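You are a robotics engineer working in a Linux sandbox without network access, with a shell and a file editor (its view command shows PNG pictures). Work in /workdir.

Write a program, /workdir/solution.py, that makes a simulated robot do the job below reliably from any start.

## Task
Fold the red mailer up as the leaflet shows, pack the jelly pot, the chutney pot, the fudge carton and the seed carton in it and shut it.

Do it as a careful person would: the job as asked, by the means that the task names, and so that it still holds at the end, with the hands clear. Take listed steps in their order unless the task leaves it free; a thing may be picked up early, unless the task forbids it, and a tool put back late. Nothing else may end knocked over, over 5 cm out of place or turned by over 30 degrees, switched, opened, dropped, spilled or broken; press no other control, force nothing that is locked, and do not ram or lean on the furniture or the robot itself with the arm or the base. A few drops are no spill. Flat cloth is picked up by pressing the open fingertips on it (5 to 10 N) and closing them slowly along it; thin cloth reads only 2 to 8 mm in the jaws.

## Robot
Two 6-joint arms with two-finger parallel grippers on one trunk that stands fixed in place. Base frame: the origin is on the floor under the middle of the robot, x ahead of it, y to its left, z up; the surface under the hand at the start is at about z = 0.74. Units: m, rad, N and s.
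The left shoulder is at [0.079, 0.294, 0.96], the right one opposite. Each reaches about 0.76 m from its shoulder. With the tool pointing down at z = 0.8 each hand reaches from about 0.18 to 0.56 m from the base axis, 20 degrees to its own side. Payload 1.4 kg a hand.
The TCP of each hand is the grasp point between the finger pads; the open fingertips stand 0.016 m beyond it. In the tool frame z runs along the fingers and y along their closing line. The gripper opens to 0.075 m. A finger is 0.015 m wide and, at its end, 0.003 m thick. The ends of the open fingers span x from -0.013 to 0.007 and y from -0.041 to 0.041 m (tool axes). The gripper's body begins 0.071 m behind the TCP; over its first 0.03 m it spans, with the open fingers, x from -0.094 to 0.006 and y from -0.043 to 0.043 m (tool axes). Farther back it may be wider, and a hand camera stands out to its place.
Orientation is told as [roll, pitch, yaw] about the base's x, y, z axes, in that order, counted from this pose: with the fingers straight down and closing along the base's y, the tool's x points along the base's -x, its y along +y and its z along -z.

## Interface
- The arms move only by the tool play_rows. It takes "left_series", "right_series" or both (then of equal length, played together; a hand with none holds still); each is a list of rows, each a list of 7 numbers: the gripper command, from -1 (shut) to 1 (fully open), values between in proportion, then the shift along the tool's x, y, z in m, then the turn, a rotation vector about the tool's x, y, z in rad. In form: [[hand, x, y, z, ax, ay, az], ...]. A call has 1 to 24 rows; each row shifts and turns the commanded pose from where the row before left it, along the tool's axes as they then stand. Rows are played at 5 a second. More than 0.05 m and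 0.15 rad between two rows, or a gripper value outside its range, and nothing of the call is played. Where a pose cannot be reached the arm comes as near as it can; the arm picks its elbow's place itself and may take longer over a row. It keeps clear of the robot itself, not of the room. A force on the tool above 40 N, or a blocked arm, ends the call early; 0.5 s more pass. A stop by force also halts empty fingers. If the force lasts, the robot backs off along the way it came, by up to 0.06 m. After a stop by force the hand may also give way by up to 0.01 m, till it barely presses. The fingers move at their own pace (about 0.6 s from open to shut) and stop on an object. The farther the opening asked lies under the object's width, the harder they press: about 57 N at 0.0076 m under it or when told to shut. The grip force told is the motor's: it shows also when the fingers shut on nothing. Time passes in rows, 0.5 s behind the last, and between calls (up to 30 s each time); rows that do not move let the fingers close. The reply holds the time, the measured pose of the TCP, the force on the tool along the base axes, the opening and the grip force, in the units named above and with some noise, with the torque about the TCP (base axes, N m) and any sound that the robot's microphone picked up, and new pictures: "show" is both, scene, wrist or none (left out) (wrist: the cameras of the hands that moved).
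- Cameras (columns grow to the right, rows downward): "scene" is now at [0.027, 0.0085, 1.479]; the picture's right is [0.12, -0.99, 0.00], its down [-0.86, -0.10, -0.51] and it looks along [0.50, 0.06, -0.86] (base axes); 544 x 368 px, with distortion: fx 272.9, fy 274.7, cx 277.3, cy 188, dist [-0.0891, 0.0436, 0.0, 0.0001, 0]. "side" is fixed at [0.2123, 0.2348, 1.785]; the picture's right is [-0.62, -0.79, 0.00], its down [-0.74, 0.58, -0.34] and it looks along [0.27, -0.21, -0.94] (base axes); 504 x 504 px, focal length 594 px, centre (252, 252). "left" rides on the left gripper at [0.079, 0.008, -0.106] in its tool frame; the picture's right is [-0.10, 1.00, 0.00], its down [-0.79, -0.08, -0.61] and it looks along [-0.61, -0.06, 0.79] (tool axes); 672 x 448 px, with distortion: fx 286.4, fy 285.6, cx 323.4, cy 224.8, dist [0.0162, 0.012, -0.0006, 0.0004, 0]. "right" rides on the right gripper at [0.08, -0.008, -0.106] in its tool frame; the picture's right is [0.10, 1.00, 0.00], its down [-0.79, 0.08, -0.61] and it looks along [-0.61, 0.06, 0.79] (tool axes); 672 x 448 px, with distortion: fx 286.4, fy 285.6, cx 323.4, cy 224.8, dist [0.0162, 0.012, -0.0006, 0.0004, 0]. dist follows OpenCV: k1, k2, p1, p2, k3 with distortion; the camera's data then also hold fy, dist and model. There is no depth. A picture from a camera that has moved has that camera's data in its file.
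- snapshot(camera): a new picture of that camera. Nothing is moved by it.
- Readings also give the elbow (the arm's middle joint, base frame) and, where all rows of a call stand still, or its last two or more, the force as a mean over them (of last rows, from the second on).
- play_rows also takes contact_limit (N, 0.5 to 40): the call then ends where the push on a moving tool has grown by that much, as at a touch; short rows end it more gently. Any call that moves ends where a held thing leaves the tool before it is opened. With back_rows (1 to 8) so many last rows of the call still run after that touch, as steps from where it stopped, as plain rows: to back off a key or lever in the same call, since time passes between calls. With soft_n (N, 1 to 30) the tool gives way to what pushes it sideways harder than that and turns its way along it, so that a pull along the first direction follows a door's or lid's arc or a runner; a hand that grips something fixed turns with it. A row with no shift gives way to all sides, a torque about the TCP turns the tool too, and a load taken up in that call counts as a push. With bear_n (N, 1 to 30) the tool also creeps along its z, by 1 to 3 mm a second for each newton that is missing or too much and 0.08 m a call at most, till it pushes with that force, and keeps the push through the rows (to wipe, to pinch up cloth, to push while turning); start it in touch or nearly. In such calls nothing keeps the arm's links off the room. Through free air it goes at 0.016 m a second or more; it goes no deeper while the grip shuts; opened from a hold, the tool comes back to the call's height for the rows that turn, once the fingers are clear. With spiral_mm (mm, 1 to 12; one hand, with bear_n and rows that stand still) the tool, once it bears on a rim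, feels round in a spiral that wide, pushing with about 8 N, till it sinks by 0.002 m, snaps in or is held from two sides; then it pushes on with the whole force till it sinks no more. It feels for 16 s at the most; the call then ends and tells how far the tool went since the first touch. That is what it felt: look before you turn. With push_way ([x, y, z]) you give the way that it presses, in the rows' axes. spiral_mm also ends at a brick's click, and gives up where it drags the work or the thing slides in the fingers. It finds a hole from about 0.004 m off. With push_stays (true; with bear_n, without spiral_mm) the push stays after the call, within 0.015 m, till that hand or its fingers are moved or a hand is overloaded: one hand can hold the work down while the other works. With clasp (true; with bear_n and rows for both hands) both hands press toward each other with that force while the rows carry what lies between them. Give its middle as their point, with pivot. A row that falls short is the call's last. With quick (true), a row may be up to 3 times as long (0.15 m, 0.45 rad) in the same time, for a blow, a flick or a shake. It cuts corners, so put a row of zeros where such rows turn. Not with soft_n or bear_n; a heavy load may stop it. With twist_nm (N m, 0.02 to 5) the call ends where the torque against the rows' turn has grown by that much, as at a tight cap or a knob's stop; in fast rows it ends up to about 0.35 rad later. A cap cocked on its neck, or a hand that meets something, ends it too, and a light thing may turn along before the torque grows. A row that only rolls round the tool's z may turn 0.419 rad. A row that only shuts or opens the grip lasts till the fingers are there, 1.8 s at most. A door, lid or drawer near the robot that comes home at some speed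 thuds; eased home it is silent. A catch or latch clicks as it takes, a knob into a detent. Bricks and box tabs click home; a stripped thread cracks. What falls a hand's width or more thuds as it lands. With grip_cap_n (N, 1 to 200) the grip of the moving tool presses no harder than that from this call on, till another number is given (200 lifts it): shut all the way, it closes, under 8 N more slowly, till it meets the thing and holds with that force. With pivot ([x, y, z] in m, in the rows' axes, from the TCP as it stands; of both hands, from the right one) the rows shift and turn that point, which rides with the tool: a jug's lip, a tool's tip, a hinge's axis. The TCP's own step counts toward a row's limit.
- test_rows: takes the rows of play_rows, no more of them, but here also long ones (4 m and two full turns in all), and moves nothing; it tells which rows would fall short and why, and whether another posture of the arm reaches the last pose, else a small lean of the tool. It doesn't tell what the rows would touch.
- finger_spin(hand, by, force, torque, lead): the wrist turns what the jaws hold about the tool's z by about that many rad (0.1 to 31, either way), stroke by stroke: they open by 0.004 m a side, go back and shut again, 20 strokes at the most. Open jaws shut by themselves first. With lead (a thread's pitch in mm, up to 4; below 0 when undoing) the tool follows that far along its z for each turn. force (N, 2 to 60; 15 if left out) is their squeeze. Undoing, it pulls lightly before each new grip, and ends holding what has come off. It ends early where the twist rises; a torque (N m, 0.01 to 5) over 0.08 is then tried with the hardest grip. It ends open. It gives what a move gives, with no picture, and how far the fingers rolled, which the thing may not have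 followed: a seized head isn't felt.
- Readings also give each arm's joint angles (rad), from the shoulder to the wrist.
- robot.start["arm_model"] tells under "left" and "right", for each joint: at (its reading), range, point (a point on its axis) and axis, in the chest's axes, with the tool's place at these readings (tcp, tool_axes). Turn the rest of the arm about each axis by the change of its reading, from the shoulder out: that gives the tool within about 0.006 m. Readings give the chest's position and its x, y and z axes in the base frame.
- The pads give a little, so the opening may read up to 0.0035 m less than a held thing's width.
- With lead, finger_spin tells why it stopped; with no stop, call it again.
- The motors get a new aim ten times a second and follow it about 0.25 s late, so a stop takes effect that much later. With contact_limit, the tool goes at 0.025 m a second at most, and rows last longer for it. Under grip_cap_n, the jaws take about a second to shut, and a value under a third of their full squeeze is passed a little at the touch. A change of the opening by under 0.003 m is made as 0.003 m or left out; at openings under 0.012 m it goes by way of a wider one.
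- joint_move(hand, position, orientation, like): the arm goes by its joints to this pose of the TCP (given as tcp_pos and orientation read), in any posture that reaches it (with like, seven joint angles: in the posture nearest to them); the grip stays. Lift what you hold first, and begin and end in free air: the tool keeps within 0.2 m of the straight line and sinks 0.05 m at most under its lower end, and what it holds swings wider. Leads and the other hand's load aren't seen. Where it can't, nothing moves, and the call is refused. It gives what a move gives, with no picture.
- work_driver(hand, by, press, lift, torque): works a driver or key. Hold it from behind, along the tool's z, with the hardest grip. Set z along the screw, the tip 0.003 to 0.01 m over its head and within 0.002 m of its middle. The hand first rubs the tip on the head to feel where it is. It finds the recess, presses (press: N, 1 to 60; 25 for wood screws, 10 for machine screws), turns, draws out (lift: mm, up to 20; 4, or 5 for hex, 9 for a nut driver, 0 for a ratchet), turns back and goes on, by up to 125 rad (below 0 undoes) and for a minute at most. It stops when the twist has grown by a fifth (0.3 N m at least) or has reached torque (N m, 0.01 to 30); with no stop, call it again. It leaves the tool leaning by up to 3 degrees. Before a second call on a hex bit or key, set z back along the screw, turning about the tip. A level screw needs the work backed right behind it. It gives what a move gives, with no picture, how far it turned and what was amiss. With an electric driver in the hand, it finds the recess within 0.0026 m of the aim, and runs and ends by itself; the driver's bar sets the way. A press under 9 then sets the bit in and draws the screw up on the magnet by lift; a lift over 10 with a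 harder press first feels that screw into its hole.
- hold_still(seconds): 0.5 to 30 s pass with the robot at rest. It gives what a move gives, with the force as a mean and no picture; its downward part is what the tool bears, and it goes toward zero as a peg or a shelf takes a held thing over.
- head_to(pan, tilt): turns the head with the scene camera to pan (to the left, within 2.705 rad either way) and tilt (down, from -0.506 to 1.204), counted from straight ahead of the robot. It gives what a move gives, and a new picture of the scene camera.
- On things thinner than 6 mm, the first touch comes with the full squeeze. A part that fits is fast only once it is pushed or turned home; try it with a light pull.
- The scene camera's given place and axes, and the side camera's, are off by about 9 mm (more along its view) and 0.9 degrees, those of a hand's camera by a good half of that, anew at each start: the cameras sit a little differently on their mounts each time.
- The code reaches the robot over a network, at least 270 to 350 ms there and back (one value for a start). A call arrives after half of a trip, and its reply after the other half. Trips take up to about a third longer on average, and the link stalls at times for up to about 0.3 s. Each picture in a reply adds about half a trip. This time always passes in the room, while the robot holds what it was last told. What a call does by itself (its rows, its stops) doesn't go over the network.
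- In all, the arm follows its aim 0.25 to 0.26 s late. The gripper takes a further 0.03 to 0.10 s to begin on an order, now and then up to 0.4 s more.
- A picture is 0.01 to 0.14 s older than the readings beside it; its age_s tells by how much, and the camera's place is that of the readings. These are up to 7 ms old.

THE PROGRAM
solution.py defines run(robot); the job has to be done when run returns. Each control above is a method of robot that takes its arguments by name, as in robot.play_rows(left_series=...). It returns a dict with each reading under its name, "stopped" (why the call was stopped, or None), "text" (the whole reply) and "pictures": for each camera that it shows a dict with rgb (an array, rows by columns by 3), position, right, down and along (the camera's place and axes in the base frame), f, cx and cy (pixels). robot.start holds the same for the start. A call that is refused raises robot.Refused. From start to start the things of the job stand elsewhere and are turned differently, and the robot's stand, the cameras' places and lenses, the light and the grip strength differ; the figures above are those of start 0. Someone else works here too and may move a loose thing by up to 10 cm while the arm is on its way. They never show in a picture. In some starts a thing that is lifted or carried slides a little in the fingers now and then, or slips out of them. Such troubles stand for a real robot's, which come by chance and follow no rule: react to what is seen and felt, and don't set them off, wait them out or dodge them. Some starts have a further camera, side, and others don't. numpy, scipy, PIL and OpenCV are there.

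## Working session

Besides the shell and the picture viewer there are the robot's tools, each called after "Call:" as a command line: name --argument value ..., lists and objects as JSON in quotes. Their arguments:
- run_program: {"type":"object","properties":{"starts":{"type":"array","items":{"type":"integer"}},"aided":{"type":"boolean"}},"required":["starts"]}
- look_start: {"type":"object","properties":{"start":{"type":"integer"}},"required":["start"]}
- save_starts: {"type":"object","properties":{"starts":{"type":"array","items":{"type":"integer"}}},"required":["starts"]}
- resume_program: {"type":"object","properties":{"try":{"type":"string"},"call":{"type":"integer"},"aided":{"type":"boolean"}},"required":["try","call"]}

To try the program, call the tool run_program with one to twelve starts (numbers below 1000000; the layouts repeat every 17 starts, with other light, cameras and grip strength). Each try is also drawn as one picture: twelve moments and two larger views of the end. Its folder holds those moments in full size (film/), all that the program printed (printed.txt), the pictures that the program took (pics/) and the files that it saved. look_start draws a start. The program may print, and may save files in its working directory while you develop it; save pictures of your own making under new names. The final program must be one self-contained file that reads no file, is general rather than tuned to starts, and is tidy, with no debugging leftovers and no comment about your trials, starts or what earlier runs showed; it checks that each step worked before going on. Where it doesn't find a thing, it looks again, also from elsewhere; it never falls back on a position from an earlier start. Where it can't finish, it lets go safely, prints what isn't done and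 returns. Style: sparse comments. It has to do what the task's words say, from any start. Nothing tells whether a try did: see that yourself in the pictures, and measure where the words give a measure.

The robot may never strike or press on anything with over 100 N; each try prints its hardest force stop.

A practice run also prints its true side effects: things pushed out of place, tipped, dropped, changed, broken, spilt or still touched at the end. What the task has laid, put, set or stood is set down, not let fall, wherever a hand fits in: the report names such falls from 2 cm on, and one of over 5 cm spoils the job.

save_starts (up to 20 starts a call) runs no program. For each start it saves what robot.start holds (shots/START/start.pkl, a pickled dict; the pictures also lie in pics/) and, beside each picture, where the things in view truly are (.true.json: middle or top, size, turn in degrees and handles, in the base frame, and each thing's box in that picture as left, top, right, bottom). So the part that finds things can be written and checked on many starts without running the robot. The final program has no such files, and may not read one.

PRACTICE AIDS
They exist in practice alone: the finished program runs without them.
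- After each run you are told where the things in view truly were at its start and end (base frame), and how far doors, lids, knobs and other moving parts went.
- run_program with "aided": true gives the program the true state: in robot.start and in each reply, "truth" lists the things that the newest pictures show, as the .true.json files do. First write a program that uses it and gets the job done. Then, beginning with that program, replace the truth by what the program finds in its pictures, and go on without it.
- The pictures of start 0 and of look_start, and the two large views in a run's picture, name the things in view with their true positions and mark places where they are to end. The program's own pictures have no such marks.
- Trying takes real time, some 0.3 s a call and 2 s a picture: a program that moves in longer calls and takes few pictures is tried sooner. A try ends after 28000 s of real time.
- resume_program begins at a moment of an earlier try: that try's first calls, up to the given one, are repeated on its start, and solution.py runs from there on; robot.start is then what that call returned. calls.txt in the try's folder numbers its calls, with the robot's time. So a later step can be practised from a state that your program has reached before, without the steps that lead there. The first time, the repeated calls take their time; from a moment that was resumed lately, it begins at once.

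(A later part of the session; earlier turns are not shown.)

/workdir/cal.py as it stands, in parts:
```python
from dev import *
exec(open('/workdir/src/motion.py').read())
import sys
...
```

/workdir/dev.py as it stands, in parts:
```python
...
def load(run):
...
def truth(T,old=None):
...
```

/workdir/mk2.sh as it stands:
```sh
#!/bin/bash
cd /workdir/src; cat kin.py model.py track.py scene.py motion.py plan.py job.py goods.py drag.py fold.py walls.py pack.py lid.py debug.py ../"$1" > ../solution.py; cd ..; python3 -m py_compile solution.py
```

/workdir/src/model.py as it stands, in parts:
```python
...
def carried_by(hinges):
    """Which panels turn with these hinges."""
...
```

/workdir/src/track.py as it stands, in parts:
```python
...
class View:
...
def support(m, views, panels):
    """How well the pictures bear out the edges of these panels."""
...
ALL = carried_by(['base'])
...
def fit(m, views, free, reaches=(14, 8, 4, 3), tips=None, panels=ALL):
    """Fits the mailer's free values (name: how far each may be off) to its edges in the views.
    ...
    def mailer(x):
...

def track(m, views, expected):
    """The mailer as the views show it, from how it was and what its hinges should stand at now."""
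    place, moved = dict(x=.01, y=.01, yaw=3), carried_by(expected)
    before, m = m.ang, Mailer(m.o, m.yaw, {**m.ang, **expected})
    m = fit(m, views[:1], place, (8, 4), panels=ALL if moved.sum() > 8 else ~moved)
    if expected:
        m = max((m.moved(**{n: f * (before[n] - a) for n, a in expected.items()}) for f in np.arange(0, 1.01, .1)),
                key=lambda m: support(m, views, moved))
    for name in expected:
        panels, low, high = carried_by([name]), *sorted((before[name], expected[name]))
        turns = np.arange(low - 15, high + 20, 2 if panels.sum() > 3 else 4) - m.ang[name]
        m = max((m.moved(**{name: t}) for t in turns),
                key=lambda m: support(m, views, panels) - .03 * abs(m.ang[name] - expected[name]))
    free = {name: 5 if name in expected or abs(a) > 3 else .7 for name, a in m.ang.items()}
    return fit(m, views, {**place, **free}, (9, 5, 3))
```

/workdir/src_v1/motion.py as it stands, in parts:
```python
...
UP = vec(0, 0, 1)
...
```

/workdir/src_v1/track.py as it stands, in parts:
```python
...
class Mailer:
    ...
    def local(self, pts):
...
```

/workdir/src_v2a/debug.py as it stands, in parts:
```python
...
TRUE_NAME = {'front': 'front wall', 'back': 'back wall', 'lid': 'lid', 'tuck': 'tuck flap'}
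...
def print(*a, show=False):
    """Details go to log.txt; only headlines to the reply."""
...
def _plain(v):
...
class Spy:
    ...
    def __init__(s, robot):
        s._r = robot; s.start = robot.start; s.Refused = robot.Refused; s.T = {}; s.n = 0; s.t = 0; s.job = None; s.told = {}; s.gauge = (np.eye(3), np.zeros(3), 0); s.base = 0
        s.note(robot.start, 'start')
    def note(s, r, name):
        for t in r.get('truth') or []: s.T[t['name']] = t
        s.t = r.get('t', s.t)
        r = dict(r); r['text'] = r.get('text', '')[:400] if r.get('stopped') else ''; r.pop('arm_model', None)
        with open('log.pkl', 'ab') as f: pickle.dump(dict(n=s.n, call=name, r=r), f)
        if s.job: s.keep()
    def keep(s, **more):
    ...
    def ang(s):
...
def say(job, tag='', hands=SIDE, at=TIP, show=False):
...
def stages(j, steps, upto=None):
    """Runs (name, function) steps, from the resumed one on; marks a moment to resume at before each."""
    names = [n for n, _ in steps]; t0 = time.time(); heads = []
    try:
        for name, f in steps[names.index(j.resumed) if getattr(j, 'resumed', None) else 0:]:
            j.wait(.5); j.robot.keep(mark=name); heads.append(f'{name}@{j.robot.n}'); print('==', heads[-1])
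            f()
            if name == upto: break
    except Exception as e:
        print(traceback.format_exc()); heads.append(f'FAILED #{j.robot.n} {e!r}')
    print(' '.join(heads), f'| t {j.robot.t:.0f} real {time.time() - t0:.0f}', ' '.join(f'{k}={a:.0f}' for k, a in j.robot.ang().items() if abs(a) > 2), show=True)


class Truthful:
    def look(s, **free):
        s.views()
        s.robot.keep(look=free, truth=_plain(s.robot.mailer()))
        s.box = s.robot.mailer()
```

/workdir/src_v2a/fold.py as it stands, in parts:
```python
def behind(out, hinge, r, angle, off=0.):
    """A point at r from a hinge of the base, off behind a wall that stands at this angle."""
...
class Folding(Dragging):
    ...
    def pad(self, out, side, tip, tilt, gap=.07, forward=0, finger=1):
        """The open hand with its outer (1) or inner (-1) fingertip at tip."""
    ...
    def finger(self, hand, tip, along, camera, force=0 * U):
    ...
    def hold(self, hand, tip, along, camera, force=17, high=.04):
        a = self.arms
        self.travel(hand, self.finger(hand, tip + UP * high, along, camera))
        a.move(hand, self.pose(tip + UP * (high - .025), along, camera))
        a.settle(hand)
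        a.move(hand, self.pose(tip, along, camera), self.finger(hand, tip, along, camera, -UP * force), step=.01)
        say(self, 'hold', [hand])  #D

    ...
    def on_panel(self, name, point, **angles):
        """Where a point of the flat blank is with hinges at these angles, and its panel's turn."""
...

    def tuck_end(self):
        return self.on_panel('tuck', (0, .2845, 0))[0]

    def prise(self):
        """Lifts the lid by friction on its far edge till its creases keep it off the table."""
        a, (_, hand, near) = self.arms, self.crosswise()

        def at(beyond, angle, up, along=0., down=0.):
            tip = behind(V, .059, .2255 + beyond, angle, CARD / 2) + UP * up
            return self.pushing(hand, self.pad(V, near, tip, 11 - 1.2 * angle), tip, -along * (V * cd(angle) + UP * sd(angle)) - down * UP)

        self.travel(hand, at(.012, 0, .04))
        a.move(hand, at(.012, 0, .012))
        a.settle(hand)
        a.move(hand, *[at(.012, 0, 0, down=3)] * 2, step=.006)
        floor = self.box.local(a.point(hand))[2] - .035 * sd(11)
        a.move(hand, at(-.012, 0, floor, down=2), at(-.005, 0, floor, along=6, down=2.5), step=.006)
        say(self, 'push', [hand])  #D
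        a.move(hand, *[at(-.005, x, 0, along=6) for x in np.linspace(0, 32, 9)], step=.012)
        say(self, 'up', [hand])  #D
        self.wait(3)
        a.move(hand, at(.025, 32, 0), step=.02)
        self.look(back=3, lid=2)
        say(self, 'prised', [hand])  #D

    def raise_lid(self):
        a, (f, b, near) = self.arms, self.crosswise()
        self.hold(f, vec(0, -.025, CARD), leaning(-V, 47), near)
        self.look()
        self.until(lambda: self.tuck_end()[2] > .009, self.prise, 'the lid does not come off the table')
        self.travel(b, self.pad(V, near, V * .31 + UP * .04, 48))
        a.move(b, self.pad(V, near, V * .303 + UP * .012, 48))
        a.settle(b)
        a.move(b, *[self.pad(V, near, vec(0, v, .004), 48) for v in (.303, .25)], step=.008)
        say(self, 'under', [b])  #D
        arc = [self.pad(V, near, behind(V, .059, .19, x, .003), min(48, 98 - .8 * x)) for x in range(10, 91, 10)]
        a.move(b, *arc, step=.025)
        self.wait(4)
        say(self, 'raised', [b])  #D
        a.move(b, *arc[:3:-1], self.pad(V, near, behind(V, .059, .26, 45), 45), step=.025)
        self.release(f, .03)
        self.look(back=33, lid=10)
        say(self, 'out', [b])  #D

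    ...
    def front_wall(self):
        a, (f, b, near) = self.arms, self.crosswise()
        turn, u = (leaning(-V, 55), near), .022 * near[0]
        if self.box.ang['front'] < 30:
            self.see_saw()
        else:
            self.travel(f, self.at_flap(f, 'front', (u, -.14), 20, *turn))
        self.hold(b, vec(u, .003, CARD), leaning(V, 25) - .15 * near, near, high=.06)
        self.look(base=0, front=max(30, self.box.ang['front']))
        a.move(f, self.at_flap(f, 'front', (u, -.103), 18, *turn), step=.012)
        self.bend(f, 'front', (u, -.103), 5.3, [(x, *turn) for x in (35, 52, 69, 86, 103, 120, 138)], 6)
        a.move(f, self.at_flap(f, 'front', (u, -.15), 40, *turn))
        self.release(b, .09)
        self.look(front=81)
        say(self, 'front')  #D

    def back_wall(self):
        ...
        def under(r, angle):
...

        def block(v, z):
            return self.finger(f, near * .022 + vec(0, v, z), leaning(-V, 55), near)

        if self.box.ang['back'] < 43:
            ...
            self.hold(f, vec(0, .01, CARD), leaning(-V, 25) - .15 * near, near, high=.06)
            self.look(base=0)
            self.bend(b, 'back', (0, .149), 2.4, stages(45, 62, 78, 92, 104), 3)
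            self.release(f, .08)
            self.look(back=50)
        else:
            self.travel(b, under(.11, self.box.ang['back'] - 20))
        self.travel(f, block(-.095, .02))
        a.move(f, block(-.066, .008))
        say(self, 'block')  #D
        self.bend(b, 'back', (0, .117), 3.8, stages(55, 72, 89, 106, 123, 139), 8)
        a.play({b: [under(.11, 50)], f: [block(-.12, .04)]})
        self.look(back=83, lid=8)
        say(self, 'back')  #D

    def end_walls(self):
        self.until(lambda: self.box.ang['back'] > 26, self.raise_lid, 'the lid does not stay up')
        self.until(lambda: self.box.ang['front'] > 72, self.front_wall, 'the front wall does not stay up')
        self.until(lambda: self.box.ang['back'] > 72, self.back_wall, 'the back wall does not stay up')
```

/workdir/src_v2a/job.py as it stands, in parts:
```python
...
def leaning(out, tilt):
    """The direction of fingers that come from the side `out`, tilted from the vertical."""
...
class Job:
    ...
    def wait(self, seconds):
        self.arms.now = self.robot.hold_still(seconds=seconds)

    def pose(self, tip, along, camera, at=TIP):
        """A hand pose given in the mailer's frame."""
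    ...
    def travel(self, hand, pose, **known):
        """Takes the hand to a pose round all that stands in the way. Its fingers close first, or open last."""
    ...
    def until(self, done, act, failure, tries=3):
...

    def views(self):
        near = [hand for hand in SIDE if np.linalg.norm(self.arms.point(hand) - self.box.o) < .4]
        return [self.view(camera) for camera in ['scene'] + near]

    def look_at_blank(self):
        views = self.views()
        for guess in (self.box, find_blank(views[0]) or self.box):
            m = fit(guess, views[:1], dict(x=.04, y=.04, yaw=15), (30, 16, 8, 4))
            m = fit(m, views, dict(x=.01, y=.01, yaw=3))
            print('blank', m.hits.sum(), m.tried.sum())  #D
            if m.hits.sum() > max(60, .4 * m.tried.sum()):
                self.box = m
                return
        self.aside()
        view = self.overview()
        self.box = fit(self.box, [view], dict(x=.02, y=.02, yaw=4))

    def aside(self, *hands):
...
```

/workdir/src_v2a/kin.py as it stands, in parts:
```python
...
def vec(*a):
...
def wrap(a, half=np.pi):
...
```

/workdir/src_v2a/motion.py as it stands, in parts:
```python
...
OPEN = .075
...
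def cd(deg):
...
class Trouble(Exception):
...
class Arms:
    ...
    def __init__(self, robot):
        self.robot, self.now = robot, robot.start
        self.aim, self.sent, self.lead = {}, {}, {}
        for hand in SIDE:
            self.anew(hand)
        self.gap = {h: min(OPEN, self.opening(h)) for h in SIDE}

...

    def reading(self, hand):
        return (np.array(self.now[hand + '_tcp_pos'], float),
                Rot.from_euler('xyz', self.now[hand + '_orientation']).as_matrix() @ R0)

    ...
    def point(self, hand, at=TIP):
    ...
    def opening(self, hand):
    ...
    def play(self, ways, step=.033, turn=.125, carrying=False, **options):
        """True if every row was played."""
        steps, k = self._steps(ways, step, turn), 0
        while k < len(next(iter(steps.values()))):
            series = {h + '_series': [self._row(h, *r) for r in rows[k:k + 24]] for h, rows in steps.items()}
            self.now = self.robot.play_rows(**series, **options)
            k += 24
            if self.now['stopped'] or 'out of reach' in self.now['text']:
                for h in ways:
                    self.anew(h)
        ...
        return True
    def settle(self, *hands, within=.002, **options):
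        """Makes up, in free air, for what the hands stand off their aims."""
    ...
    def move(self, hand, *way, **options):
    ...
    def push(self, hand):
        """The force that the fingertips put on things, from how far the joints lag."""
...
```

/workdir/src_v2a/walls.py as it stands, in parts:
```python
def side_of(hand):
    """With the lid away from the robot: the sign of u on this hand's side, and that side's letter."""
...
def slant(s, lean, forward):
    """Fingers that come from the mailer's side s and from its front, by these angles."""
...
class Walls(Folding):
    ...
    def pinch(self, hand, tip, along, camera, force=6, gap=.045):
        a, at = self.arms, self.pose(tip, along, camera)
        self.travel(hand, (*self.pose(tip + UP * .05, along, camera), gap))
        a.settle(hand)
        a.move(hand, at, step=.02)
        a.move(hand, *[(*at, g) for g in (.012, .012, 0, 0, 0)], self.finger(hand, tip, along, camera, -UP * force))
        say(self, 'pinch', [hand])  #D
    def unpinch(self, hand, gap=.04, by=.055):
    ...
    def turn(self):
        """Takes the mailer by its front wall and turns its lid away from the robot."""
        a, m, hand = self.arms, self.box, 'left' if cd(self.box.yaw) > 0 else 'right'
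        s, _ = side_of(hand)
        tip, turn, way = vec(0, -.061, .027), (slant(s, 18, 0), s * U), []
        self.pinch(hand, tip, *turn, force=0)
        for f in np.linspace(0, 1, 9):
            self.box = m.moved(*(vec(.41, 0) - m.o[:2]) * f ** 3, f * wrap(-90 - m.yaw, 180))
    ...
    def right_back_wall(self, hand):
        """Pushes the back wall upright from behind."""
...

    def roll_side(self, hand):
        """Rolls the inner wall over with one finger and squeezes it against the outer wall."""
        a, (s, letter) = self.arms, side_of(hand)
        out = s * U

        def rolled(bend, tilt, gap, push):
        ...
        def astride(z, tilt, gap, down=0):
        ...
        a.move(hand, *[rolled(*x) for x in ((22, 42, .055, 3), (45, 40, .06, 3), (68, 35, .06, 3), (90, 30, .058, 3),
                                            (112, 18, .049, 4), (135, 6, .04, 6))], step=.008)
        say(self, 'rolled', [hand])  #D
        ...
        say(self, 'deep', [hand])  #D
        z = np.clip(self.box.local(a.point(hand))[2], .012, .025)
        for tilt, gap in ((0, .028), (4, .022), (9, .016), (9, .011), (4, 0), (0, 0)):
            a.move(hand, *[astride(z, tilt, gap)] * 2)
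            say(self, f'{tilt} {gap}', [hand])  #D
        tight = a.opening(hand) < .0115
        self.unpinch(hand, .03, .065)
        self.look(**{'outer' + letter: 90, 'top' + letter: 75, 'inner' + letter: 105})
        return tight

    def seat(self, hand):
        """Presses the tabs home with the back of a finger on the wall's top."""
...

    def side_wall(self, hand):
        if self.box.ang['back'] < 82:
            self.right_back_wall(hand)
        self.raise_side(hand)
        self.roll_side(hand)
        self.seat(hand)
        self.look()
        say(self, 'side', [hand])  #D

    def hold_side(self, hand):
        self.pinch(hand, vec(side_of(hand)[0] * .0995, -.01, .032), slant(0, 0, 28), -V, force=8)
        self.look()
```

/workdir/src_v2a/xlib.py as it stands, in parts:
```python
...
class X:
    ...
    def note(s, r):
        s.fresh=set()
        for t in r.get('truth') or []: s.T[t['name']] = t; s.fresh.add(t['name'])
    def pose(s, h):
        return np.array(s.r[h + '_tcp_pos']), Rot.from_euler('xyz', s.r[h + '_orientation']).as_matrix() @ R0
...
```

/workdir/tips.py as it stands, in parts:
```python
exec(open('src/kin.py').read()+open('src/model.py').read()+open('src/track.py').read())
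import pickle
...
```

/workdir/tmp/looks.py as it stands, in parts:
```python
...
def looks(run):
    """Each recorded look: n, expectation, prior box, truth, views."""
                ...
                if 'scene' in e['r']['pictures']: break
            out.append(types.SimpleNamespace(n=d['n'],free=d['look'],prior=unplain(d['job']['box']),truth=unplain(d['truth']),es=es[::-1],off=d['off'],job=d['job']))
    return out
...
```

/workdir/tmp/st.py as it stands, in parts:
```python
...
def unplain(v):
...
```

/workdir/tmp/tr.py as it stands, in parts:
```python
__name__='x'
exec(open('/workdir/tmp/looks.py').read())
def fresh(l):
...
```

```bash
cd /workdir && for r in 040 042 044; do echo "== $r"; ls runs/${r}_start9/ | tr '\n' ' '; echo; cut -c1-200 runs/${r}_start9/printed.txt | head -40; done
```

```text
== 040
calls.txt film film.png log.pkl pics printed.txt solution.py state.pkl 
#4 righted l[-56 -61  27] F[-0.9 -1.  -3.1] g2 r[100  51  94] F[-0.7 -2.  -1.3] g0 | M[ 1 -2  1] y-1 t0 | front=88 back=73 lid=9 fearR=89 bearR=84 wingR=4 fearL=90 bearL=52
#8 let go l[-56 -61  27] F[-0.9 -0.9 -3.2] g2 r[222 112 121] F[-1.7  0.7 -1.8] g0 | M[ 1 -2  1] y-1 t0 | back=82 wingR=2
#12 tipped l[-59 -59  39] F[-0.3 -0.3  1.1] g2 r[244   0   7] F[ 0.3 -0.1  0. ] g0 | M[-2  0 12] y-1 t5 | front=85 outerL=3
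#13 under l[-60 -59  38] F[ 0.1 -0.3  0.6] g2 r[210   2   7] F[-0.9  0.1 -0.6] g0 | M[-4  1 12] y0 t5 | 
#14 down l[-60 -60  27] F[-0.3 -1.  -3.7] g2 r[209   2   7] F[-0.5  0.  -0.2] g0 | M[-5  1  1] y0 t0 | front=88 outerR=7 topR=4 innerR=3 outerL=1
#15 up15 r[205   4  22] F[-1.6  0.  -0.2] g6 | M[-5  1  2] y0 t0 | outerR=12 topR=9 innerR=8
#16 up30 r[195   5  44] F[ 0.  -0.8  0.9] g14 | M[-5  1  2] y0 t0 | outerR=24
#17 up45 r[183   4  63] F[ 0.  -0.8  1. ] g20 | M[-5  1  2] y0 t1 | outerR=37
#18 up60 r[166   4  78] F[-1.2 -0.1  0.2] g26 | M[-5  1  2] y0 t0 | outerR=51
#19 up75 r[145   4  88] F[-1.7 -0.  -1.4] g34 | M[-5  1  2] y0 t0 | outerR=65
#20 up90 r[121   2  91] F[-2.2  0.7 -1.7] g39 | M[-5  1  2] y0 t0 | bearR=87 outerR=80
#21 roll22 r[107  -5  82] F[-0.6 -0.2 -0.3] g55 | M[-5  1  2] y0 t0 | fearR=90 bearR=90 outerR=90
#23 roll45 r[98 -2 73] F[-1.7  0.5 -2.5] g60 | M[-5  1  1] y0 t0 | topR=21 innerR=13
#24 roll68 r[87 -2 64] F[ 0.3  0.  -2. ] g60 | M[-5  1  1] y0 t0 | bearR=92 topR=44
#26 roll90 r[82 -2 52] F[ 1.1  0.2 -2.6] g58 | M[-5  1  1] y0 t0 | bearR=95 topR=68
#27 roll112 r[81 -2 45] F[-0.   1.9 -6.2] g49 | M[-5  1  1] y0 t0 | bearR=98 topR=75 innerR=31
#29 roll135 r[81  1 37] F[ 0.6  1.6 -5.1] g40 | M[-5  1  1] y0 t0 | bearR=93 innerR=55
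#30 roll160 r[86  3 29] F[ 0.7  1.2 -3.6] g26 | M[-5  1  1] y0 t0 | bearR=89 outerR=88 innerR=80
  >>#31 ['stopped in row 1 (right hand): the held thing left the tool; the commanded pose is now the measured one']
#31 roll180 r[92  4 29] F[-0.   0.1 -0.3] g11 | M[-5  1  2] y0 t0 | topR=69 innerR=107
#32 shut r[95  4 28] F[-0.5  2.2 -6.1] g9 | M[-5  2  2] y0 t0 | topR=74
#33 pressed r[94  2 27] F[ -0.2   1.9 -12.7] g9 | M[-4  2  2] y0 t0 | 
#36 end l[-54 -61  28] F[-0.3 -1.  -4.6] g2 r[100  -1  96] F[-0.1 -1.   2.2] g40 | M[0 0 2] y0 t0 | innerR=106
== 042
calls.txt film film.png log.pkl pics printed.txt solution.py state.pkl 
#5 hold r[94 -2 65] F[ -0.3   2.3 -15. ] g0 | M[0 0 2] y0 t0 | front=88 back=82 lid=9 fearR=90 bearR=90 outerR=90 topR=78 innerR=101 fearL=90 bearL=52
#7 p10 r[94 -2 65] F[ -0.3   2.3 -15. ] g0 | M[0 0 2] y0 t0 | topR=80 innerR=99
#10 p20 r[96 -6 61] F[  0.2   0.9 -21.4] g0 | M[0 0 2] y0 t0 | topR=94 innerR=87
#13 p30 r[ 97 -10  55] F[  0.6  -0.2 -29.3] g0 | M[0 0 2] y0 t0 | 
#16 free r[ 95  -4 108] F[-0.4  0.5 -3. ] g0 | M[ 0 -1  2] y0 t0 | lid=7
#20 righted l[-56 -65  30] F[ 0.2 -0.5 -5.1] g2 r[97 50 96] F[-0.2 -1.5 -1.5] g0 | M[ 0 -6  2] y-1 t0 | front=90 back=88 lid=10 wingR=2
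#24 let go l[-55 -64  30] F[ 0.2 -0.5 -5.1] g2 r[218 116 122] F[-1.5  0.5 -2.4] g0 | M[ 0 -6  2] y-1 t0 | back=90
#28 righted r[216   9 135] F[-1.1  0.  -3.8] g0 | M[0 0 2] y0 t0 | 
#32 hold r[96 -7 64] F[ -0.    1.5 -12.7] g0 | M[-6  5  2] y2 t0 | topR=92
#34 p10 r[96 -7 64] F[ -0.    1.5 -12.7] g0 | M[-6  5  2] y2 t0 | 
#37 p20 r[ 98 -11  61] F[  0.2   1.  -21.2] g0 | M[-6  5  2] y2 t0 | 
  >>#38 ["right hand out of reach, approached as far as the arm can: row 5 (row 5: the arm would meet the robot's body; short by 0.008 m and 0.035 rad)"]
#40 p30 r[ 99 -14  57] F[ 0.  -0.1  0.3] g0 | M[-6  5  2] y2 t0 | 
#43 free r[146 -84  52] F[-3.7  8.2 10.1] g0 | M[ 1 -3  2] y-1 t0 | 
== 044
calls.txt film film.png log.pkl pics printed.txt solution.py state.pkl 
#7 pinch r[ 99 -14  29] F[ 0.7 -0.6 -5. ] g9 | M[1 1 2] y0 t0 | 
#14 ear l[-78  39  28] F[ 0.8  0.6 -0.6] g0 | M[0 0 3] y0 t1 | back=88 topR=95 bearL=150
#16 off l[-137  -19   92] F[ 2.1  3.1 -4.8] g0 | M[0 0 4] y0 t1 | bearL=88
#21 tipped l[-244    1    8] F[ 0.1  0.1 -0.3] g0 r[104 -17  34] F[-0.4  0.8 -0.9] g9 | M[ 3 -7 15] y1 t5 | 
#22 under l[-209    2    9] F[ 0.8  0.5 -0.4] g0 r[104 -17  34] F[-0.4  0.8 -0.9] g9 | M[ 3 -7 15] y1 t5 | 
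#23 down l[-210    2    8] F[ 0.9  0.6 -0.2] g0 r[104 -19  29] F[-0.2  0.4 -6.9] g9 | M[ 7 -5  2] y1 t0 | outerL=6 innerL=2
#25 upright l[-122    1   89] F[ 1.7  0.5 -0.1] g40 | M[1 0 2] y-1 t0 | outerL=85 topL=7 innerL=6
#27 rolled l[-94  -1  34] F[ 0.1 -0.5 -3. ] g40 | M[0 0 1] y0 t0 | bearL=90 outerL=90 innerL=17
#28 deep l[-102   -3   10] F[ 1.3 -0.6 -5. ] g28 | M[0 0 1] y0 t0 | innerL=58
#29 0 0.028 l[-101   -2    9] F[1.2 0.2 0. ] g28 | M[0 0 1] y0 t0 | 
  >>#30 ['stopped in row 2 (left hand): the held thing left the tool; the commanded pose is now the measured one']
#31 4 0.022 l[-101   -3    9] F[ 1.1  0.6 -0.8] g22 | M[1 2 2] y0 t0 | outerL=89 innerL=83
#32 9 0.016 l[-102   -1    9] F[ 1.8  0.7 -2. ] g15 | M[3 3 2] y-1 t0 | innerL=98
#33 9 0.011 l[-103    0    9] F[ 1.4  0.3 -1.3] g14 | M[3 3 2] y-1 t0 | innerL=102
#34 4 0 l[-109   -2    9] F[ 1.3  0.2 -1.7] g9 | M[-1  3  2] y0 t0 | innerL=110
#35 0 0 l[-108   -2   10] F[ 0.5 -0.1 -0.2] g8 | M[1 3 2] y0 t0 | outerL=90 innerL=108
  >>#40 ['heard: click, click']
#40 hold l[-106  -40   27] F[-3.1 -1.5 -3.7] g0 | M[-5 -2  2] y1 t0 | innerL=98
#44 end l[-97 -36  57] F[-0.5  0.3 -0.5] g0 r[ 99 -13  30] F[-0.3  0.8 -8.5] g9 | M[0 0 2] y0 t0 | topL=81
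```

```bash
cd /workdir && python3 - <<'E'
import pickle
def unp(f):
    out=[]
    with open(f,'rb') as f:
        while f.peek(1): out.append(pickle.load(f))
    return out
for r in ('044_start9','055_start9','061_start9','060_start14'):
    try:
        L=unp(f'runs/{r}/log.pkl')
    except Exception as e: print(r,e); continue
    if isinstance(L[0],list): L=L[0]
    for e in L:
        if isinstance(e,dict) and e.get('r',{}).get('heard'): print(r,e['n'],e['call'],repr(e['r']['heard']))
print(L[5]['r'].keys())
E
grep -h ">>" runs/06*/log.txt | cut -c1-150 | sort | uniq -c | sort -rn | head -20; cat runs/060_start2/log.txt | cut -c1-150 | head -40
```

```text
044_start9 40 play_rows 'click, click'
dict_keys(['stopped', 'text', 'taken', 'truth', 'pictures'])
      1   >>#69 ['stopped in row 8 (right hand): the held thing left the tool; the commanded pose is now the measured one']
== cal@1
== room@58
blank 405.0 530.0
seed carton miss 0.13773718 [0.006 0.001 0.   ] 0 32 20
#67 gripped r[348 270   9] F[ 0.   0.3 -1.6] g38 | M[0 0 1] y-0 t0 | 
  >>#69 ['stopped in row 8 (right hand): the held thing left the tool; the commanded pose is now the measured one']
#69 down r[444 269  34] F[0. 0. 0.] g23 | M[0 0 1] y-0 t0 | 
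blank 405.0 530.0
seed carton miss 0.15072706 [ 0.008 -0.001  0.   ] -2 0 20
#81 gripped r[420 272   8] F[-0.2 -0.2 -0.4] g38 | M[0 0 1] y-0 t0 | 
#84 down r[468 263   8] F[-0.4  1.5 -4.3] g38 | M[0 0 1] y-0 t0 | 
blank 406.0 530.0
chutney pot miss 0.10482961 [0.001 0.001 0.   ] 0 5.220651230624063 20
#94 gripped l[-232 -103    8] F[ 0.2 -0.5  2.1] g43 | M[0 0 1] y-0 t0 | 
#99 down l[-306 -297   10] F[ 0.5 -0.3  1.1] g43 | M[0 0 1] y-0 t0 | 
blank 405.0 530.0
fudge carton miss 0.09525752 [ 0.001 -0.004  0.   ] 0 283 20
#109 gripped r[368 148   5] F[-0.3 -0.2  0.3] g34 | M[0 0 1] y-0 t0 | 
#113 down r[415 348   9] F[-0.3  1.8 -4.6] g34 | M[0 0 1] y-0 t0 | 
blank 409.0 530.0
== drag@119
#119 drag [-0.026 -0.065  0.   ] -59 | M[0 0 1] y-0 t0 | 
blank 515.0 733.0
#126 drag [-0.017  0.016  0.   ] -18 | M[1 0 2] y0 t0 | 
blank 580.0 882.0
#131 drag [-0.002 -0.008  0.   ] -1 | M[0 1 2] y-0 t0 | 
== ends@132
#137 hold l[  4 -25   0] F[ -0.5  -0.6 -15.7] g0 | M[0 1 1] y-0 t0 | 
#144 push r[  1 260  11] F[ -0.5 -10.1  -6. ] g71 | M[0 0 1] y0 t0 | 
#145 up r[  2 214  98] F[-0.4 -5.3 -1.5] g71 | M[0 0 1] y0 t0 | back=13 lid=21 tuck=5
#150 prised r[  0 241 116] F[-0.1  0.4 -0.6] g70 | M[0 0 1] y0 t0 | back=-0 lid=6 tuck=0
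#154 under r[ -8 234  32] F[ 0.2 -3.8 -3.1] g70 | M[0 0 1] y0 t0 | lid=8
#156 raised r[  0  36 208] F[-0.1 -1.8 -1.7] g70 | M[0 0 1] y0 t0 | back=73 lid=20 tuck=3
#161 out r[ -2 217 212] F[-0.2 -0.7 -1.3] g70 | M[0 0 1] y0 t0 | back=35 lid=8
#165 tipped l[  25 -148   11] F[-0.4 -1.1  0.6] g0 r[  0 201  46] F[-0.3 -0.  -0.7] g0 | M[ 0 12 35] y0 t34 | 
#175 hold r[23  5  1] F[  0.1   0.  -16.4] g0 | M[0 0 1] y0 t0 | front=31 back=32 tuck=1
#180 front 35 [ 22. -98.  23.] l[ 21 -90  31] F[ 0.  -1.9  1. ] g0 | M[0 0 1] y0 t0 | front=26
#181 front 52 [ 22. -90.  33.] l[ 24 -79  46] F[ 0.3 -1.6  0.5] g0 | M[0 0 1] y0 t0 | 
#182 front 69 [ 22. -79.  41.] l[ 24 -76  41] F[ 0.2 -1.6  0.1] g0 | M[0 0 1] y0 t0 | 
#183 front 86 [ 22. -67.  45.] l[ 23 -68  39] F[ 0.2 -1.1 -0.2] g0 | M[0 0 1] y0 t0 | 
```

```bash
cd /workdir && diff <(sed -n '/def see_saw/,/def back_wall/p' runs/060_start2/solution.py) <(sed -n '/def see_saw/,/def back_wall/p' runs/061_start9/solution.py); grep -n "def stroke" -A16 runs/060_start2/solution.py | tail -20; head -c 1500 runs/060_start2/printed.txt
```

```text
27a28
>         self.look(base=0, front=max(30, self.box.ang['front']))
29d29
<         self.look(base=0, front=max(22, self.box.ang['front']))
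1147:    def strokes(self, shift, turn):
1148-        """Two fingertip paths that drag the blank by shift and turn; the tips slip, so they go twice as far."""
1149-        m, n = self.box, 6
1150-        grid = np.array([(u, v, 0) for u in np.arange(-.21, .22, .02) for v in np.arange(-.1, .28, .02)])
1151-        path = [m.world(grid[depth_on_blank(grid) > .012])]
1152-        ok = np.ones(len(path[0]), bool)
1153-        for i in range(n):
1154-            o = m.o + shift * i / n
1155-            path.append((path[-1] - o) @ rz(2 * turn / n).T + o + 2 * shift / n)
1156-            after = Mailer(m.o + shift * (i + 1) / n, m.yaw + turn * (i + 1) / n)
1157-            ok &= depth_on_blank(after.local(path[-1])) > .015
1158-        path = np.array(path)
1159-        ok &= self.table.holds(path, .02).all(0) & (np.linalg.norm(path[-1] - path[0], axis=1) < .2)
1160-        can = {}
1161-        for hand in SIDE:
1162-            space = self.space(hand, 0, without=(*NAMES, OTHER[hand]))
1163-            can[hand] = path[:, [k for k in np.flatnonzero(ok) if (path[:, k, 1] * SIDE[hand]).min() > -.15 and
cal@1 room@58 drag@119 ends@132 FAILED #260 Trouble('the front wall does not stay up') | t 441 real 492 front=27 back=32 lid=7
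```

```bash
cd /workdir && python3 - <<'E'
import re
def sub(f,a,b,n=1):
    s=open(f).read(); assert s.count(a)>=1,(f,a); open(f,'w').write(s.replace(a,b,n))
# track
sub('src/track.py','''def track(m, views, expected):
    """The mailer as the views show it, from how it was and what its hinges should stand at now."""
    place, moved = dict(x=.01, y=.01, yaw=3), carried_by(expected)
    before, m = m.ang, Mailer(m.o, m.yaw, {**m.ang, **expected})
    m = fit(m, views[:1], place, (8, 4), panels=ALL if moved.sum() > 8 else ~moved)
''','''def locate(m, view, panels):
    """The mailer's place in one picture; it is sought all round if it isn't about where it was."""
    near = fit(m, [view], dict(x=.01, y=.01, yaw=3), (8, 4), panels=panels)
    if near.hits.sum() > .55 * near.tried.sum():
        return near
    grid = np.arange(-.09, .1, .03)
    others = [fit(m.moved(x, y), [view], dict(x=.03, y=.03, yaw=12), (12, 8, 4), panels=panels) for x in grid for y in grid]
    return max([near] + others, key=lambda m: support(m, [view], panels))


def track(m, views, expected):
    """The mailer as the views show it, from how it was and what its hinges should stand at now."""
    before, moved = m.ang, carried_by(expected)
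    m = locate(Mailer(m.o, m.yaw, {**m.ang, **expected}), views[0], ALL if moved.sum() > 8 else ~moved)
''')
sub('src/track.py',"    return fit(m, views, {**place, **free}, (9, 5, 3))","    return fit(m, views, dict(x=.01, y=.01, yaw=3, **free), (9, 5, 3))")
# motion
sub('src/motion.py',"        self.robot, self.now = robot, robot.start\n","        self.robot, self.now, self.clicks = robot, robot.start, 0\n")
sub('src/motion.py',"    def reading(self, hand):",'''    def note(self, reply):
        self.now = reply
        self.clicks += str(reply.get('heard')).count('click')

    def reading(self, hand):''')
sub('src/motion.py',"            self.now = self.robot.play_rows(**series, **options)","            self.note(self.robot.play_rows(**series, **options))")
# job
sub('src/job.py',"        self.arms.now = self.robot.hold_still(seconds=seconds)","        self.arms.note(self.robot.hold_still(seconds=seconds))")
sub('src/job.py','''    def views(self):''','''    def attempt(self, act, failure, tries=3):
        if not any(act() for _ in range(tries)):
            raise Trouble(failure)

    def views(self):''')
sub('src/job.py','''    def look_at_blank(self):''','''    def look(self, *others, **expected):
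        """Follows the mailer in new pictures, given what its hinges should stand at, or else might."""
        views = self.views()
        self.box = max((track(self.box, views, angles) for angles in (expected, *others)), key=lambda m: support(m, views, ALL))

    def approach(self, hand, pose):
        """Travels to pose(), which goes by the mailer, and makes sure that the mailer has not been moved meanwhile."""
        def there():
            before = self.box
            self.travel(hand, pose())
            self.look()
            return np.linalg.norm(self.box.o - before.o) < .012

        self.attempt(there, 'the mailer does not stay in its place')

    def look_at_blank(self):''')
# fold
sub('src/fold.py',"        self.travel(hand, self.finger(hand, tip + UP * high, along, camera))","        self.approach(hand, lambda: self.finger(hand, tip + UP * high, along, camera))")
sub('src/fold.py','''    def tuck_end(self):
        return self.on_panel('tuck', (0, .2845, 0))[0]

''','')
sub('src/fold.py','''till its creases keep it off the table."""''','''till its creases keep it off the table. True if it held."""''')
sub('src/fold.py',"at(-.012, 0, floor, down=2), at(-.005, 0, floor, along=6, down=2.5)","at(-.012, 0, floor, down=3.2), at(-.005, 0, floor, along=6, down=3.2)")
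sub('src/fold.py','''        self.wait(3)
        a.move(hand, at(.025, 32, 0), step=.02)
        self.look(back=3, lid=2)
        say(self, 'prised', [hand])  #D
''','''        self.wait(3)
        held = a.push(hand) @ self.box.R @ V < -2.5
        a.move(hand, at(.025, 32, 0), step=.02)
        self.look(lid=6 if held else 1)
        say(self, 'prised', [hand])  #D
        return held
''')
sub('src/fold.py',"        self.until(lambda: self.tuck_end()[2] > .009, self.prise, 'the lid does not come off the table')","        self.attempt(self.prise, 'the lid does not come off the table', 6)")
sub('src/fold.py',"(35, 52, 69, 86, 103, 120, 138)], 6)","(35, 52, 69, 86, 103, 123, 145)], 15)")
sub('src/fold.py',"        self.look(front=81)","        self.look(front=84)")
sub('src/fold.py','''        def block(v, z):
            return self.finger(f, near * .022 + vec(0, v, z), leaning(-V, 55), near)
''','''        def block(v, z, force=0):
            return self.finger(f, near * .022 + vec(0, v, z), leaning(-V, 55), near, -UP * force)
''')
sub('src/fold.py',"        a.move(f, block(-.066, .008))","        a.move(f, block(-.066, .01))\n        a.settle(f)\n        a.move(f, block(-.066, .002), block(-.066, .002, 6), step=.008)")
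sub('src/fold.py',"stages(55, 72, 89, 106, 123, 139), 8)\n        a.play({b: [under(.11, 50)], f: [block(-.12, .04)]})\n        self.look(back=83, lid=8)",
 "stages(55, 72, 89, 106, 126, 148), 20)\n        a.play({b: [under(.11, 50)], f: [block(-.07, .012), block(-.12, .04)]})\n        self.look(back=84, lid=8)")
sub('src/fold.py',"self.box.ang['front'] > 72","self.box.ang['front'] > 75")
sub('src/fold.py',"self.box.ang['back'] > 72","self.box.ang['back'] > 77")
# walls
sub('src/walls.py','''        a, at = self.arms, self.pose(tip, along, camera)
        self.travel(hand, (*self.pose(tip + UP * .05, along, camera), gap))
        a.settle(hand)
        a.move(hand, at, step=.02)
''','''        self.approach(hand, lambda: (*self.pose(tip + UP * .05, along, camera), gap))
        a, at = self.arms, self.pose(tip, along, camera)
        a.move(hand, self.pose(tip + UP * .045, along, camera))
        a.settle(hand)
        a.move(hand, at, step=.02)
''')
sub('src/walls.py','''        a, m, hand = self.arms, self.box, 'left' if cd(self.box.yaw) > 0 else 'right'
        s, _ = side_of(hand)
        tip, turn, way = vec(0, -.061, .027), (slant(s, 18, 0), s * U), []
        self.pinch(hand, tip, *turn, force=0)
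''','''        a, hand = self.arms, 'left' if cd(self.box.yaw) > 0 else 'right'
        s, _ = side_of(hand)
        tip, turn, way = vec(0, -.061, .027), (slant(s, 18, 0), s * U), []
        self.aside()
        self.pinch(hand, tip, *turn, force=0)
        m = self.box
''')
sub('src/walls.py','''    def roll_side(self, hand):
        """Rolls the inner wall over with one finger and squeezes it against the outer wall."""
        a, (s, letter) = self.arms, side_of(hand)
        out = s * U
''','''    def raise_side_again(self, hand):
        """Stands up a side wall that has sprung open."""
        s, letter = side_of(hand)

        def at(angle, r=.05):
            return self.pad(s * U, -V, behind(s * U, .103, r, angle, .003), min(55, 69 - .45 * angle), OPEN, 10 + angle / 5)

        start = self.box.ang['outer' + letter] - 8
        self.travel(hand, at(start, .1))
        self.arms.move(hand, *[at(x) for x in np.linspace(start, 88, 5)], step=.012)

    def roll_side(self, hand):
        """Rolls the inner wall over with one finger and squeezes it against the outer wall."""
        a, (s, letter) = self.arms, side_of(hand)
        out, bent = s * U, self.box.ang['top' + letter] + self.box.ang['inner' + letter]
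''')
sub('src/walls.py',"(112, 18, .049, 4), (135, 6, .04, 6))], step=.008)","(112, 18, .049, 4), (135, 6, .04, 6)) if x[0] > bent - 25], step=.008)")
sub('src/walls.py','''        z = np.clip(self.box.local(a.point(hand))[2], .012, .025)
        for tilt, gap in ((0, .028), (4, .022), (9, .016), (9, .011), (4, 0), (0, 0)):
            a.move(hand, *[astride(z, tilt, gap)] * 2)
            say(self, f'{tilt} {gap}', [hand])  #D
        tight = a.opening(hand) < .0115
        self.unpinch(hand, .03, .065)
        self.look(**{'outer' + letter: 90, 'top' + letter: 75, 'inner' + letter: 105})
        return tight
''','''        z = max(.012, self.box.local(a.point(hand))[2])
        for tilt, gap in ((0, .028), (4, .022), (9, .016), (9, .011), (4, 0), (0, 0)) if z < .03 else ():
            a.move(hand, *[astride(z, tilt, gap)] * 2)
            say(self, f'{tilt} {gap}', [hand])  #D
        self.unpinch(hand, .03, .065)
        names = [panel + letter for panel in ('outer', 'top', 'inner')]
        self.look(dict(zip(names, (44, 29, 68))), **dict(zip(names, (90, 75, 105))))
        say(self, 'let go', [hand])  #D
''')
s=open('src/walls.py').read()
i,j=s.index('    def side_wall(self, hand):'),s.index('    def hold_side')
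s=s[:i]+'''    def side_wall(self, hand):
        a, (_, letter) = self.arms, side_of(hand)
        clicks = a.clicks

        def roll():
            self.right_back_wall(hand)
            (self.raise_side if self.box.ang['outer' + letter] < 22 else self.raise_side_again)(hand)
            self.roll_side(hand)

        def locked():
            return self.box.ang['outer' + letter] > 72 and self.box.ang['inner' + letter] > 60

        self.until(locked, roll, 'a side wall does not lock')
        for _ in range(3):
            if a.clicks == clicks:
                self.seat(hand)
        self.look(**{'top' + letter: 88, 'inner' + letter: 92})
        say(self, 'side', [hand])  #D

'''+s[j:]
open('src/walls.py','w').write(s)
# debug
s=open('src/debug.py').read()
s=s[:s.index('class Truthful')]+'''class Truthful:
    """Runs the tracker, logs its errors and, with FALLBACK, replaces what is badly wrong by the truth."""
    def look(s, *others, **free):
        prior = s.box; r = s.robot; r.fresh = set()
        super().look(*others, **free)
        if 'red mailer' not in r.T:
            r.keep(look=free, others=others, truth=_plain(s.box), prior=_plain(prior), fresh=set()); return
        T, m = r.mailer(), s.box
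        fresh = {k for k, v in TRUE_NAME.items() if 'red mailer ' + v in r.fresh} | {'base'}
        r.keep(look=free, others=others, truth=_plain(T), prior=_plain(prior), fresh=fresh)
        d, y = T.local(m.o) * 1e3, wrap(m.yaw - T.yaw, 180)
        bad = {k: m.ang[k] - T.ang[k] for k in fresh if abs(m.ang[k] - T.ang[k]) > 5}
        wrong = [k for k, e in bad.items() if abs(e) > 16]; lost = np.abs(d).max() > 7 or abs(y) > 4
        print(f"  look#{r.n} d[{d[0]:.0f} {d[1]:.0f}] y{y:.1f} hit {m.hits.sum() / max(1, m.tried.sum()):.2f}", ' '.join(f'{k}={T.ang[k]:.0f}{e:+.0f}' for k, e in bad.items()), 'WRONG' * bool(wrong or lost))
        if FALLBACK and (wrong or lost):
            r.wrong.append(r.n)
            s.box = Mailer(*((T.o, T.yaw) if lost else (m.o, m.yaw)), {**m.ang, **{k: T.ang[k] for k in (fresh if lost else bad)}})
FALLBACK = True
'''
s=s.replace("s.base = 0\n","s.fresh = set(); s.wrong = []\n").replace("        for t in r.get('truth') or []: s.T[t['name']] = t\n","        for t in r.get('truth') or []: s.T[t['name']] = t; s.fresh.add(t['name'])\n")
s=s.replace("f'| t {j.robot.t:.0f} real","f'| wrong {j.robot.wrong} t {j.robot.t:.0f} real")
open('src/debug.py','w').write(s)
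sub('tmp/looks.py',"prior=unplain(d['job']['box'])","others=d.get('others',()),fresh=d.get('fresh'),prior=unplain(d.get('prior') or d['job']['box'])")
E
cat > tmp/t1.py <<'E'
__name__='x'
exec(open('/workdir/tmp/looks.py').read())
LL={l.n:l for l in looks('061_start9')}
l=LL[393]; V_=views(l); names=['outerL','topL','innerL']
for h in ((44,29,68),(90,75,105)):
    m=track(l.prior,V_,dict(zip(names,h))); print([round(m.ang[n]) for n in names],support(m,V_,ALL),[round(l.truth.ang[n]) for n in names])
rng=np.random.default_rng(1)
for n in (120,155,188,228,242,250,300,367,381):
    l=LL[n]; V_=views(l); out=[]
    for k in range(5):
        a=rng.uniform(0,6.28); d=rng.uniform(.015,.1); y=rng.uniform(-15,15)
        t=time.time(); m=track(l.truth.moved(d*np.cos(a),d*np.sin(a),y),V_,{}); t=time.time()-t
        out.append(f'{d*1e3:.0f}/{y:.0f}->{np.linalg.norm(m.o-l.truth.o)*1e3:.0f}/{wrap(m.yaw-l.truth.yaw,180):.0f} {t:.1f}s')
    m=fit(l.truth,V_[:1],dict(x=.01,y=.01,yaw=3),(8,4))
    print(n,f'{m.hits.sum()/m.tried.sum():.2f}',out)
E
python3 tmp/t1.py
```

```text
[51, 42, 59] 130.32077470328608 [52, 29, 72]
[94, -9, 2] 77.43012888650262 [52, 29, 72]
120 0.70 ['96/-11->2/0 1.6s', '42/-2->2/0 1.6s', '50/1->2/0 1.6s', '79/1->2/0 1.6s', '82/-6->2/0 1.6s']
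155 0.59 ['26/-3->1/-0 1.8s', '37/8->1/-0 1.8s', '56/14->55/19 1.8s', '77/1->1/-0 1.7s', '29/14->3/1 1.9s']
188 0.73 ['25/4->1/0 1.8s', '67/13->1/0 1.8s', '60/-1->1/0 1.6s', '70/11->1/0 1.7s', '37/10->1/0 1.9s']
228 0.68 ['58/8->0/-0 2.0s', '85/5->0/-0 1.8s', '31/9->0/-0 1.9s', '22/11->0/-0 1.8s', '90/-1->0/-0 1.8s']
242 0.82 ['16/4->0/-0 0.1s', '86/-7->0/-0 1.9s', '69/9->0/-0 1.9s', '28/-1->0/-0 2.0s', '51/3->0/-0 1.9s']
250 0.84 ['72/13->1/-1 1.6s', '90/5->1/-1 1.9s', '80/-9->1/-1 1.6s', '20/10->1/-1 1.8s', '47/-5->1/-1 1.6s']
300 0.83 ['30/-3->9/0 0.2s', '37/-2->1/0 1.7s', '69/-4->1/0 1.6s', '71/-2->1/0 1.9s', '69/9->1/0 1.7s']
367 0.80 ['61/-9->2/-0 1.9s', '36/-7->1/-0 1.7s', '37/8->2/0 1.8s', '26/-4->1/0 1.7s', '72/-1->2/0 1.7s']
381 0.77 ['86/7->2/-0 1.7s', '53/-4->2/-0 1.7s', '32/-6->2/-0 1.8s', '42/2->2/-0 1.8s', '81/9->2/-0 1.7s']
```

```bash
cd /workdir && sed -i "s/^RESUME, UPTO = .*/RESUME, UPTO = None, None/" exp/y2.py && ./mk2.sh exp/y2.py && python3 -m pyflakes solution.py 2>/dev/null | head; timeout 600 python3 tmp/cal3.py 9 3 102 2>&1 | tail -20
```

```text
9 coarse [-17.   4.] 0.0 fit [5.11 3.08] -0.03 hits 5397 7895 t 0.2 3.1
    left [-7.82 -0.19  8.93] [-0.4   0.05  0.28] [ 0.47  0.12 -0.13 -4.21  1.69 -1.84] [-14.33  -2.37   2.75] [ 0.06 -0.69] [ 1.22 -0.38 -1.55  0.19]
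    right [ -1.57 -13.6   15.52] [ 0.08 -0.29 -0.07] [-0.81  0.57  0.26 -0.72 -2.82  0.06] [ 1.8   1.7  -0.69] [-0.83 -1.16] [ 1.07 -0.15 -1.12 -0.11]
    scene [ 0.68 -5.96 11.53] [ 0.67 -0.03 -0.42] [0. 0. 0. 0. 0. 0.] [0. 0. 0.] [0. 0.] 
    side [-1.17 -1.26  8.93] [ 0.25 -0.19  0.19] [0. 0. 0. 0. 0. 0.] [0. 0. 0.] [0. 0.] 
    jitter [0.21 0.37 0.22] [0.07 0.06 0.06] worst hit 0.559322033898305
3 coarse [-10.  12.] 0.0 fit [-3.88 -0.09] 0.43 hits 4669 7274 t 0.2 3.0
    left [-2.57  0.67 11.52] [-0.21 -0.06 -0.04] [-0.22  0.42  0.17  1.16 -0.56  2.29] [-2.05  2.66 -0.34] [ 0.41 -0.62] [ 0.98 -0.6  -1.28  0.49]
    right [ 2.3   0.68 -2.63] [0.26 0.4  0.5 ] [0.37 0.33 0.26 0.42 1.21 1.6 ] [0.47 0.15 0.36] [-0.1  -0.26] [ 1.6   0.3  -1.06 -0.5 ]
    scene [  4.54  -5.8  -14.12] [0.09 0.76 0.61] [0. 0. 0. 0. 0. 0.] [0. 0. 0.] [0. 0.] 
    side [ 0.78 -1.1  -2.9 ] [ 0.1  -0.18 -0.33] [0. 0. 0. 0. 0. 0.] [0. 0. 0.] [0. 0.] 
    jitter [0.29 0.37 0.18] [0.05 0.05 0.05] worst hit 0.524904214559387
102 coarse [-18.  21.] -2.0 fit [ 3.33 -0.1 ] -0.44 hits 5612 8635 t 0.2 3.1
    left [-4.34 -0.26  2.27] [-0.17 -0.36  0.02] [-0.6   0.09 -0.2  -0.9  -2.15 -0.32] [-2.44  0.59  0.55] [ 0.57 -0.18] [ 1.43 -0.66 -1.4   0.17]
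    right [ 0.77 -7.87  3.36] [-0.01  0.06 -0.23] [ 0.09  0.45 -0.01 -1.88  0.45 -1.15] [-4.72  4.05  0.39] [-0.48 -0.81] [ 1.72  0.49 -1.76 -0.49]
    scene [ 8.27 -5.58 13.1 ] [0.9  1.08 0.02] [0. 0. 0. 0. 0. 0.] [0. 0. 0.] [0. 0.] 
    side [ 0.48  3.   -0.6 ] [-0.25 -0.1  -0.11] [0. 0. 0. 0. 0. 0.] [0. 0. 0.] [0. 0.] 
    jitter [0.2  0.35 0.17] [0.04 0.05 0.06] worst hit 0.535175879396985
```

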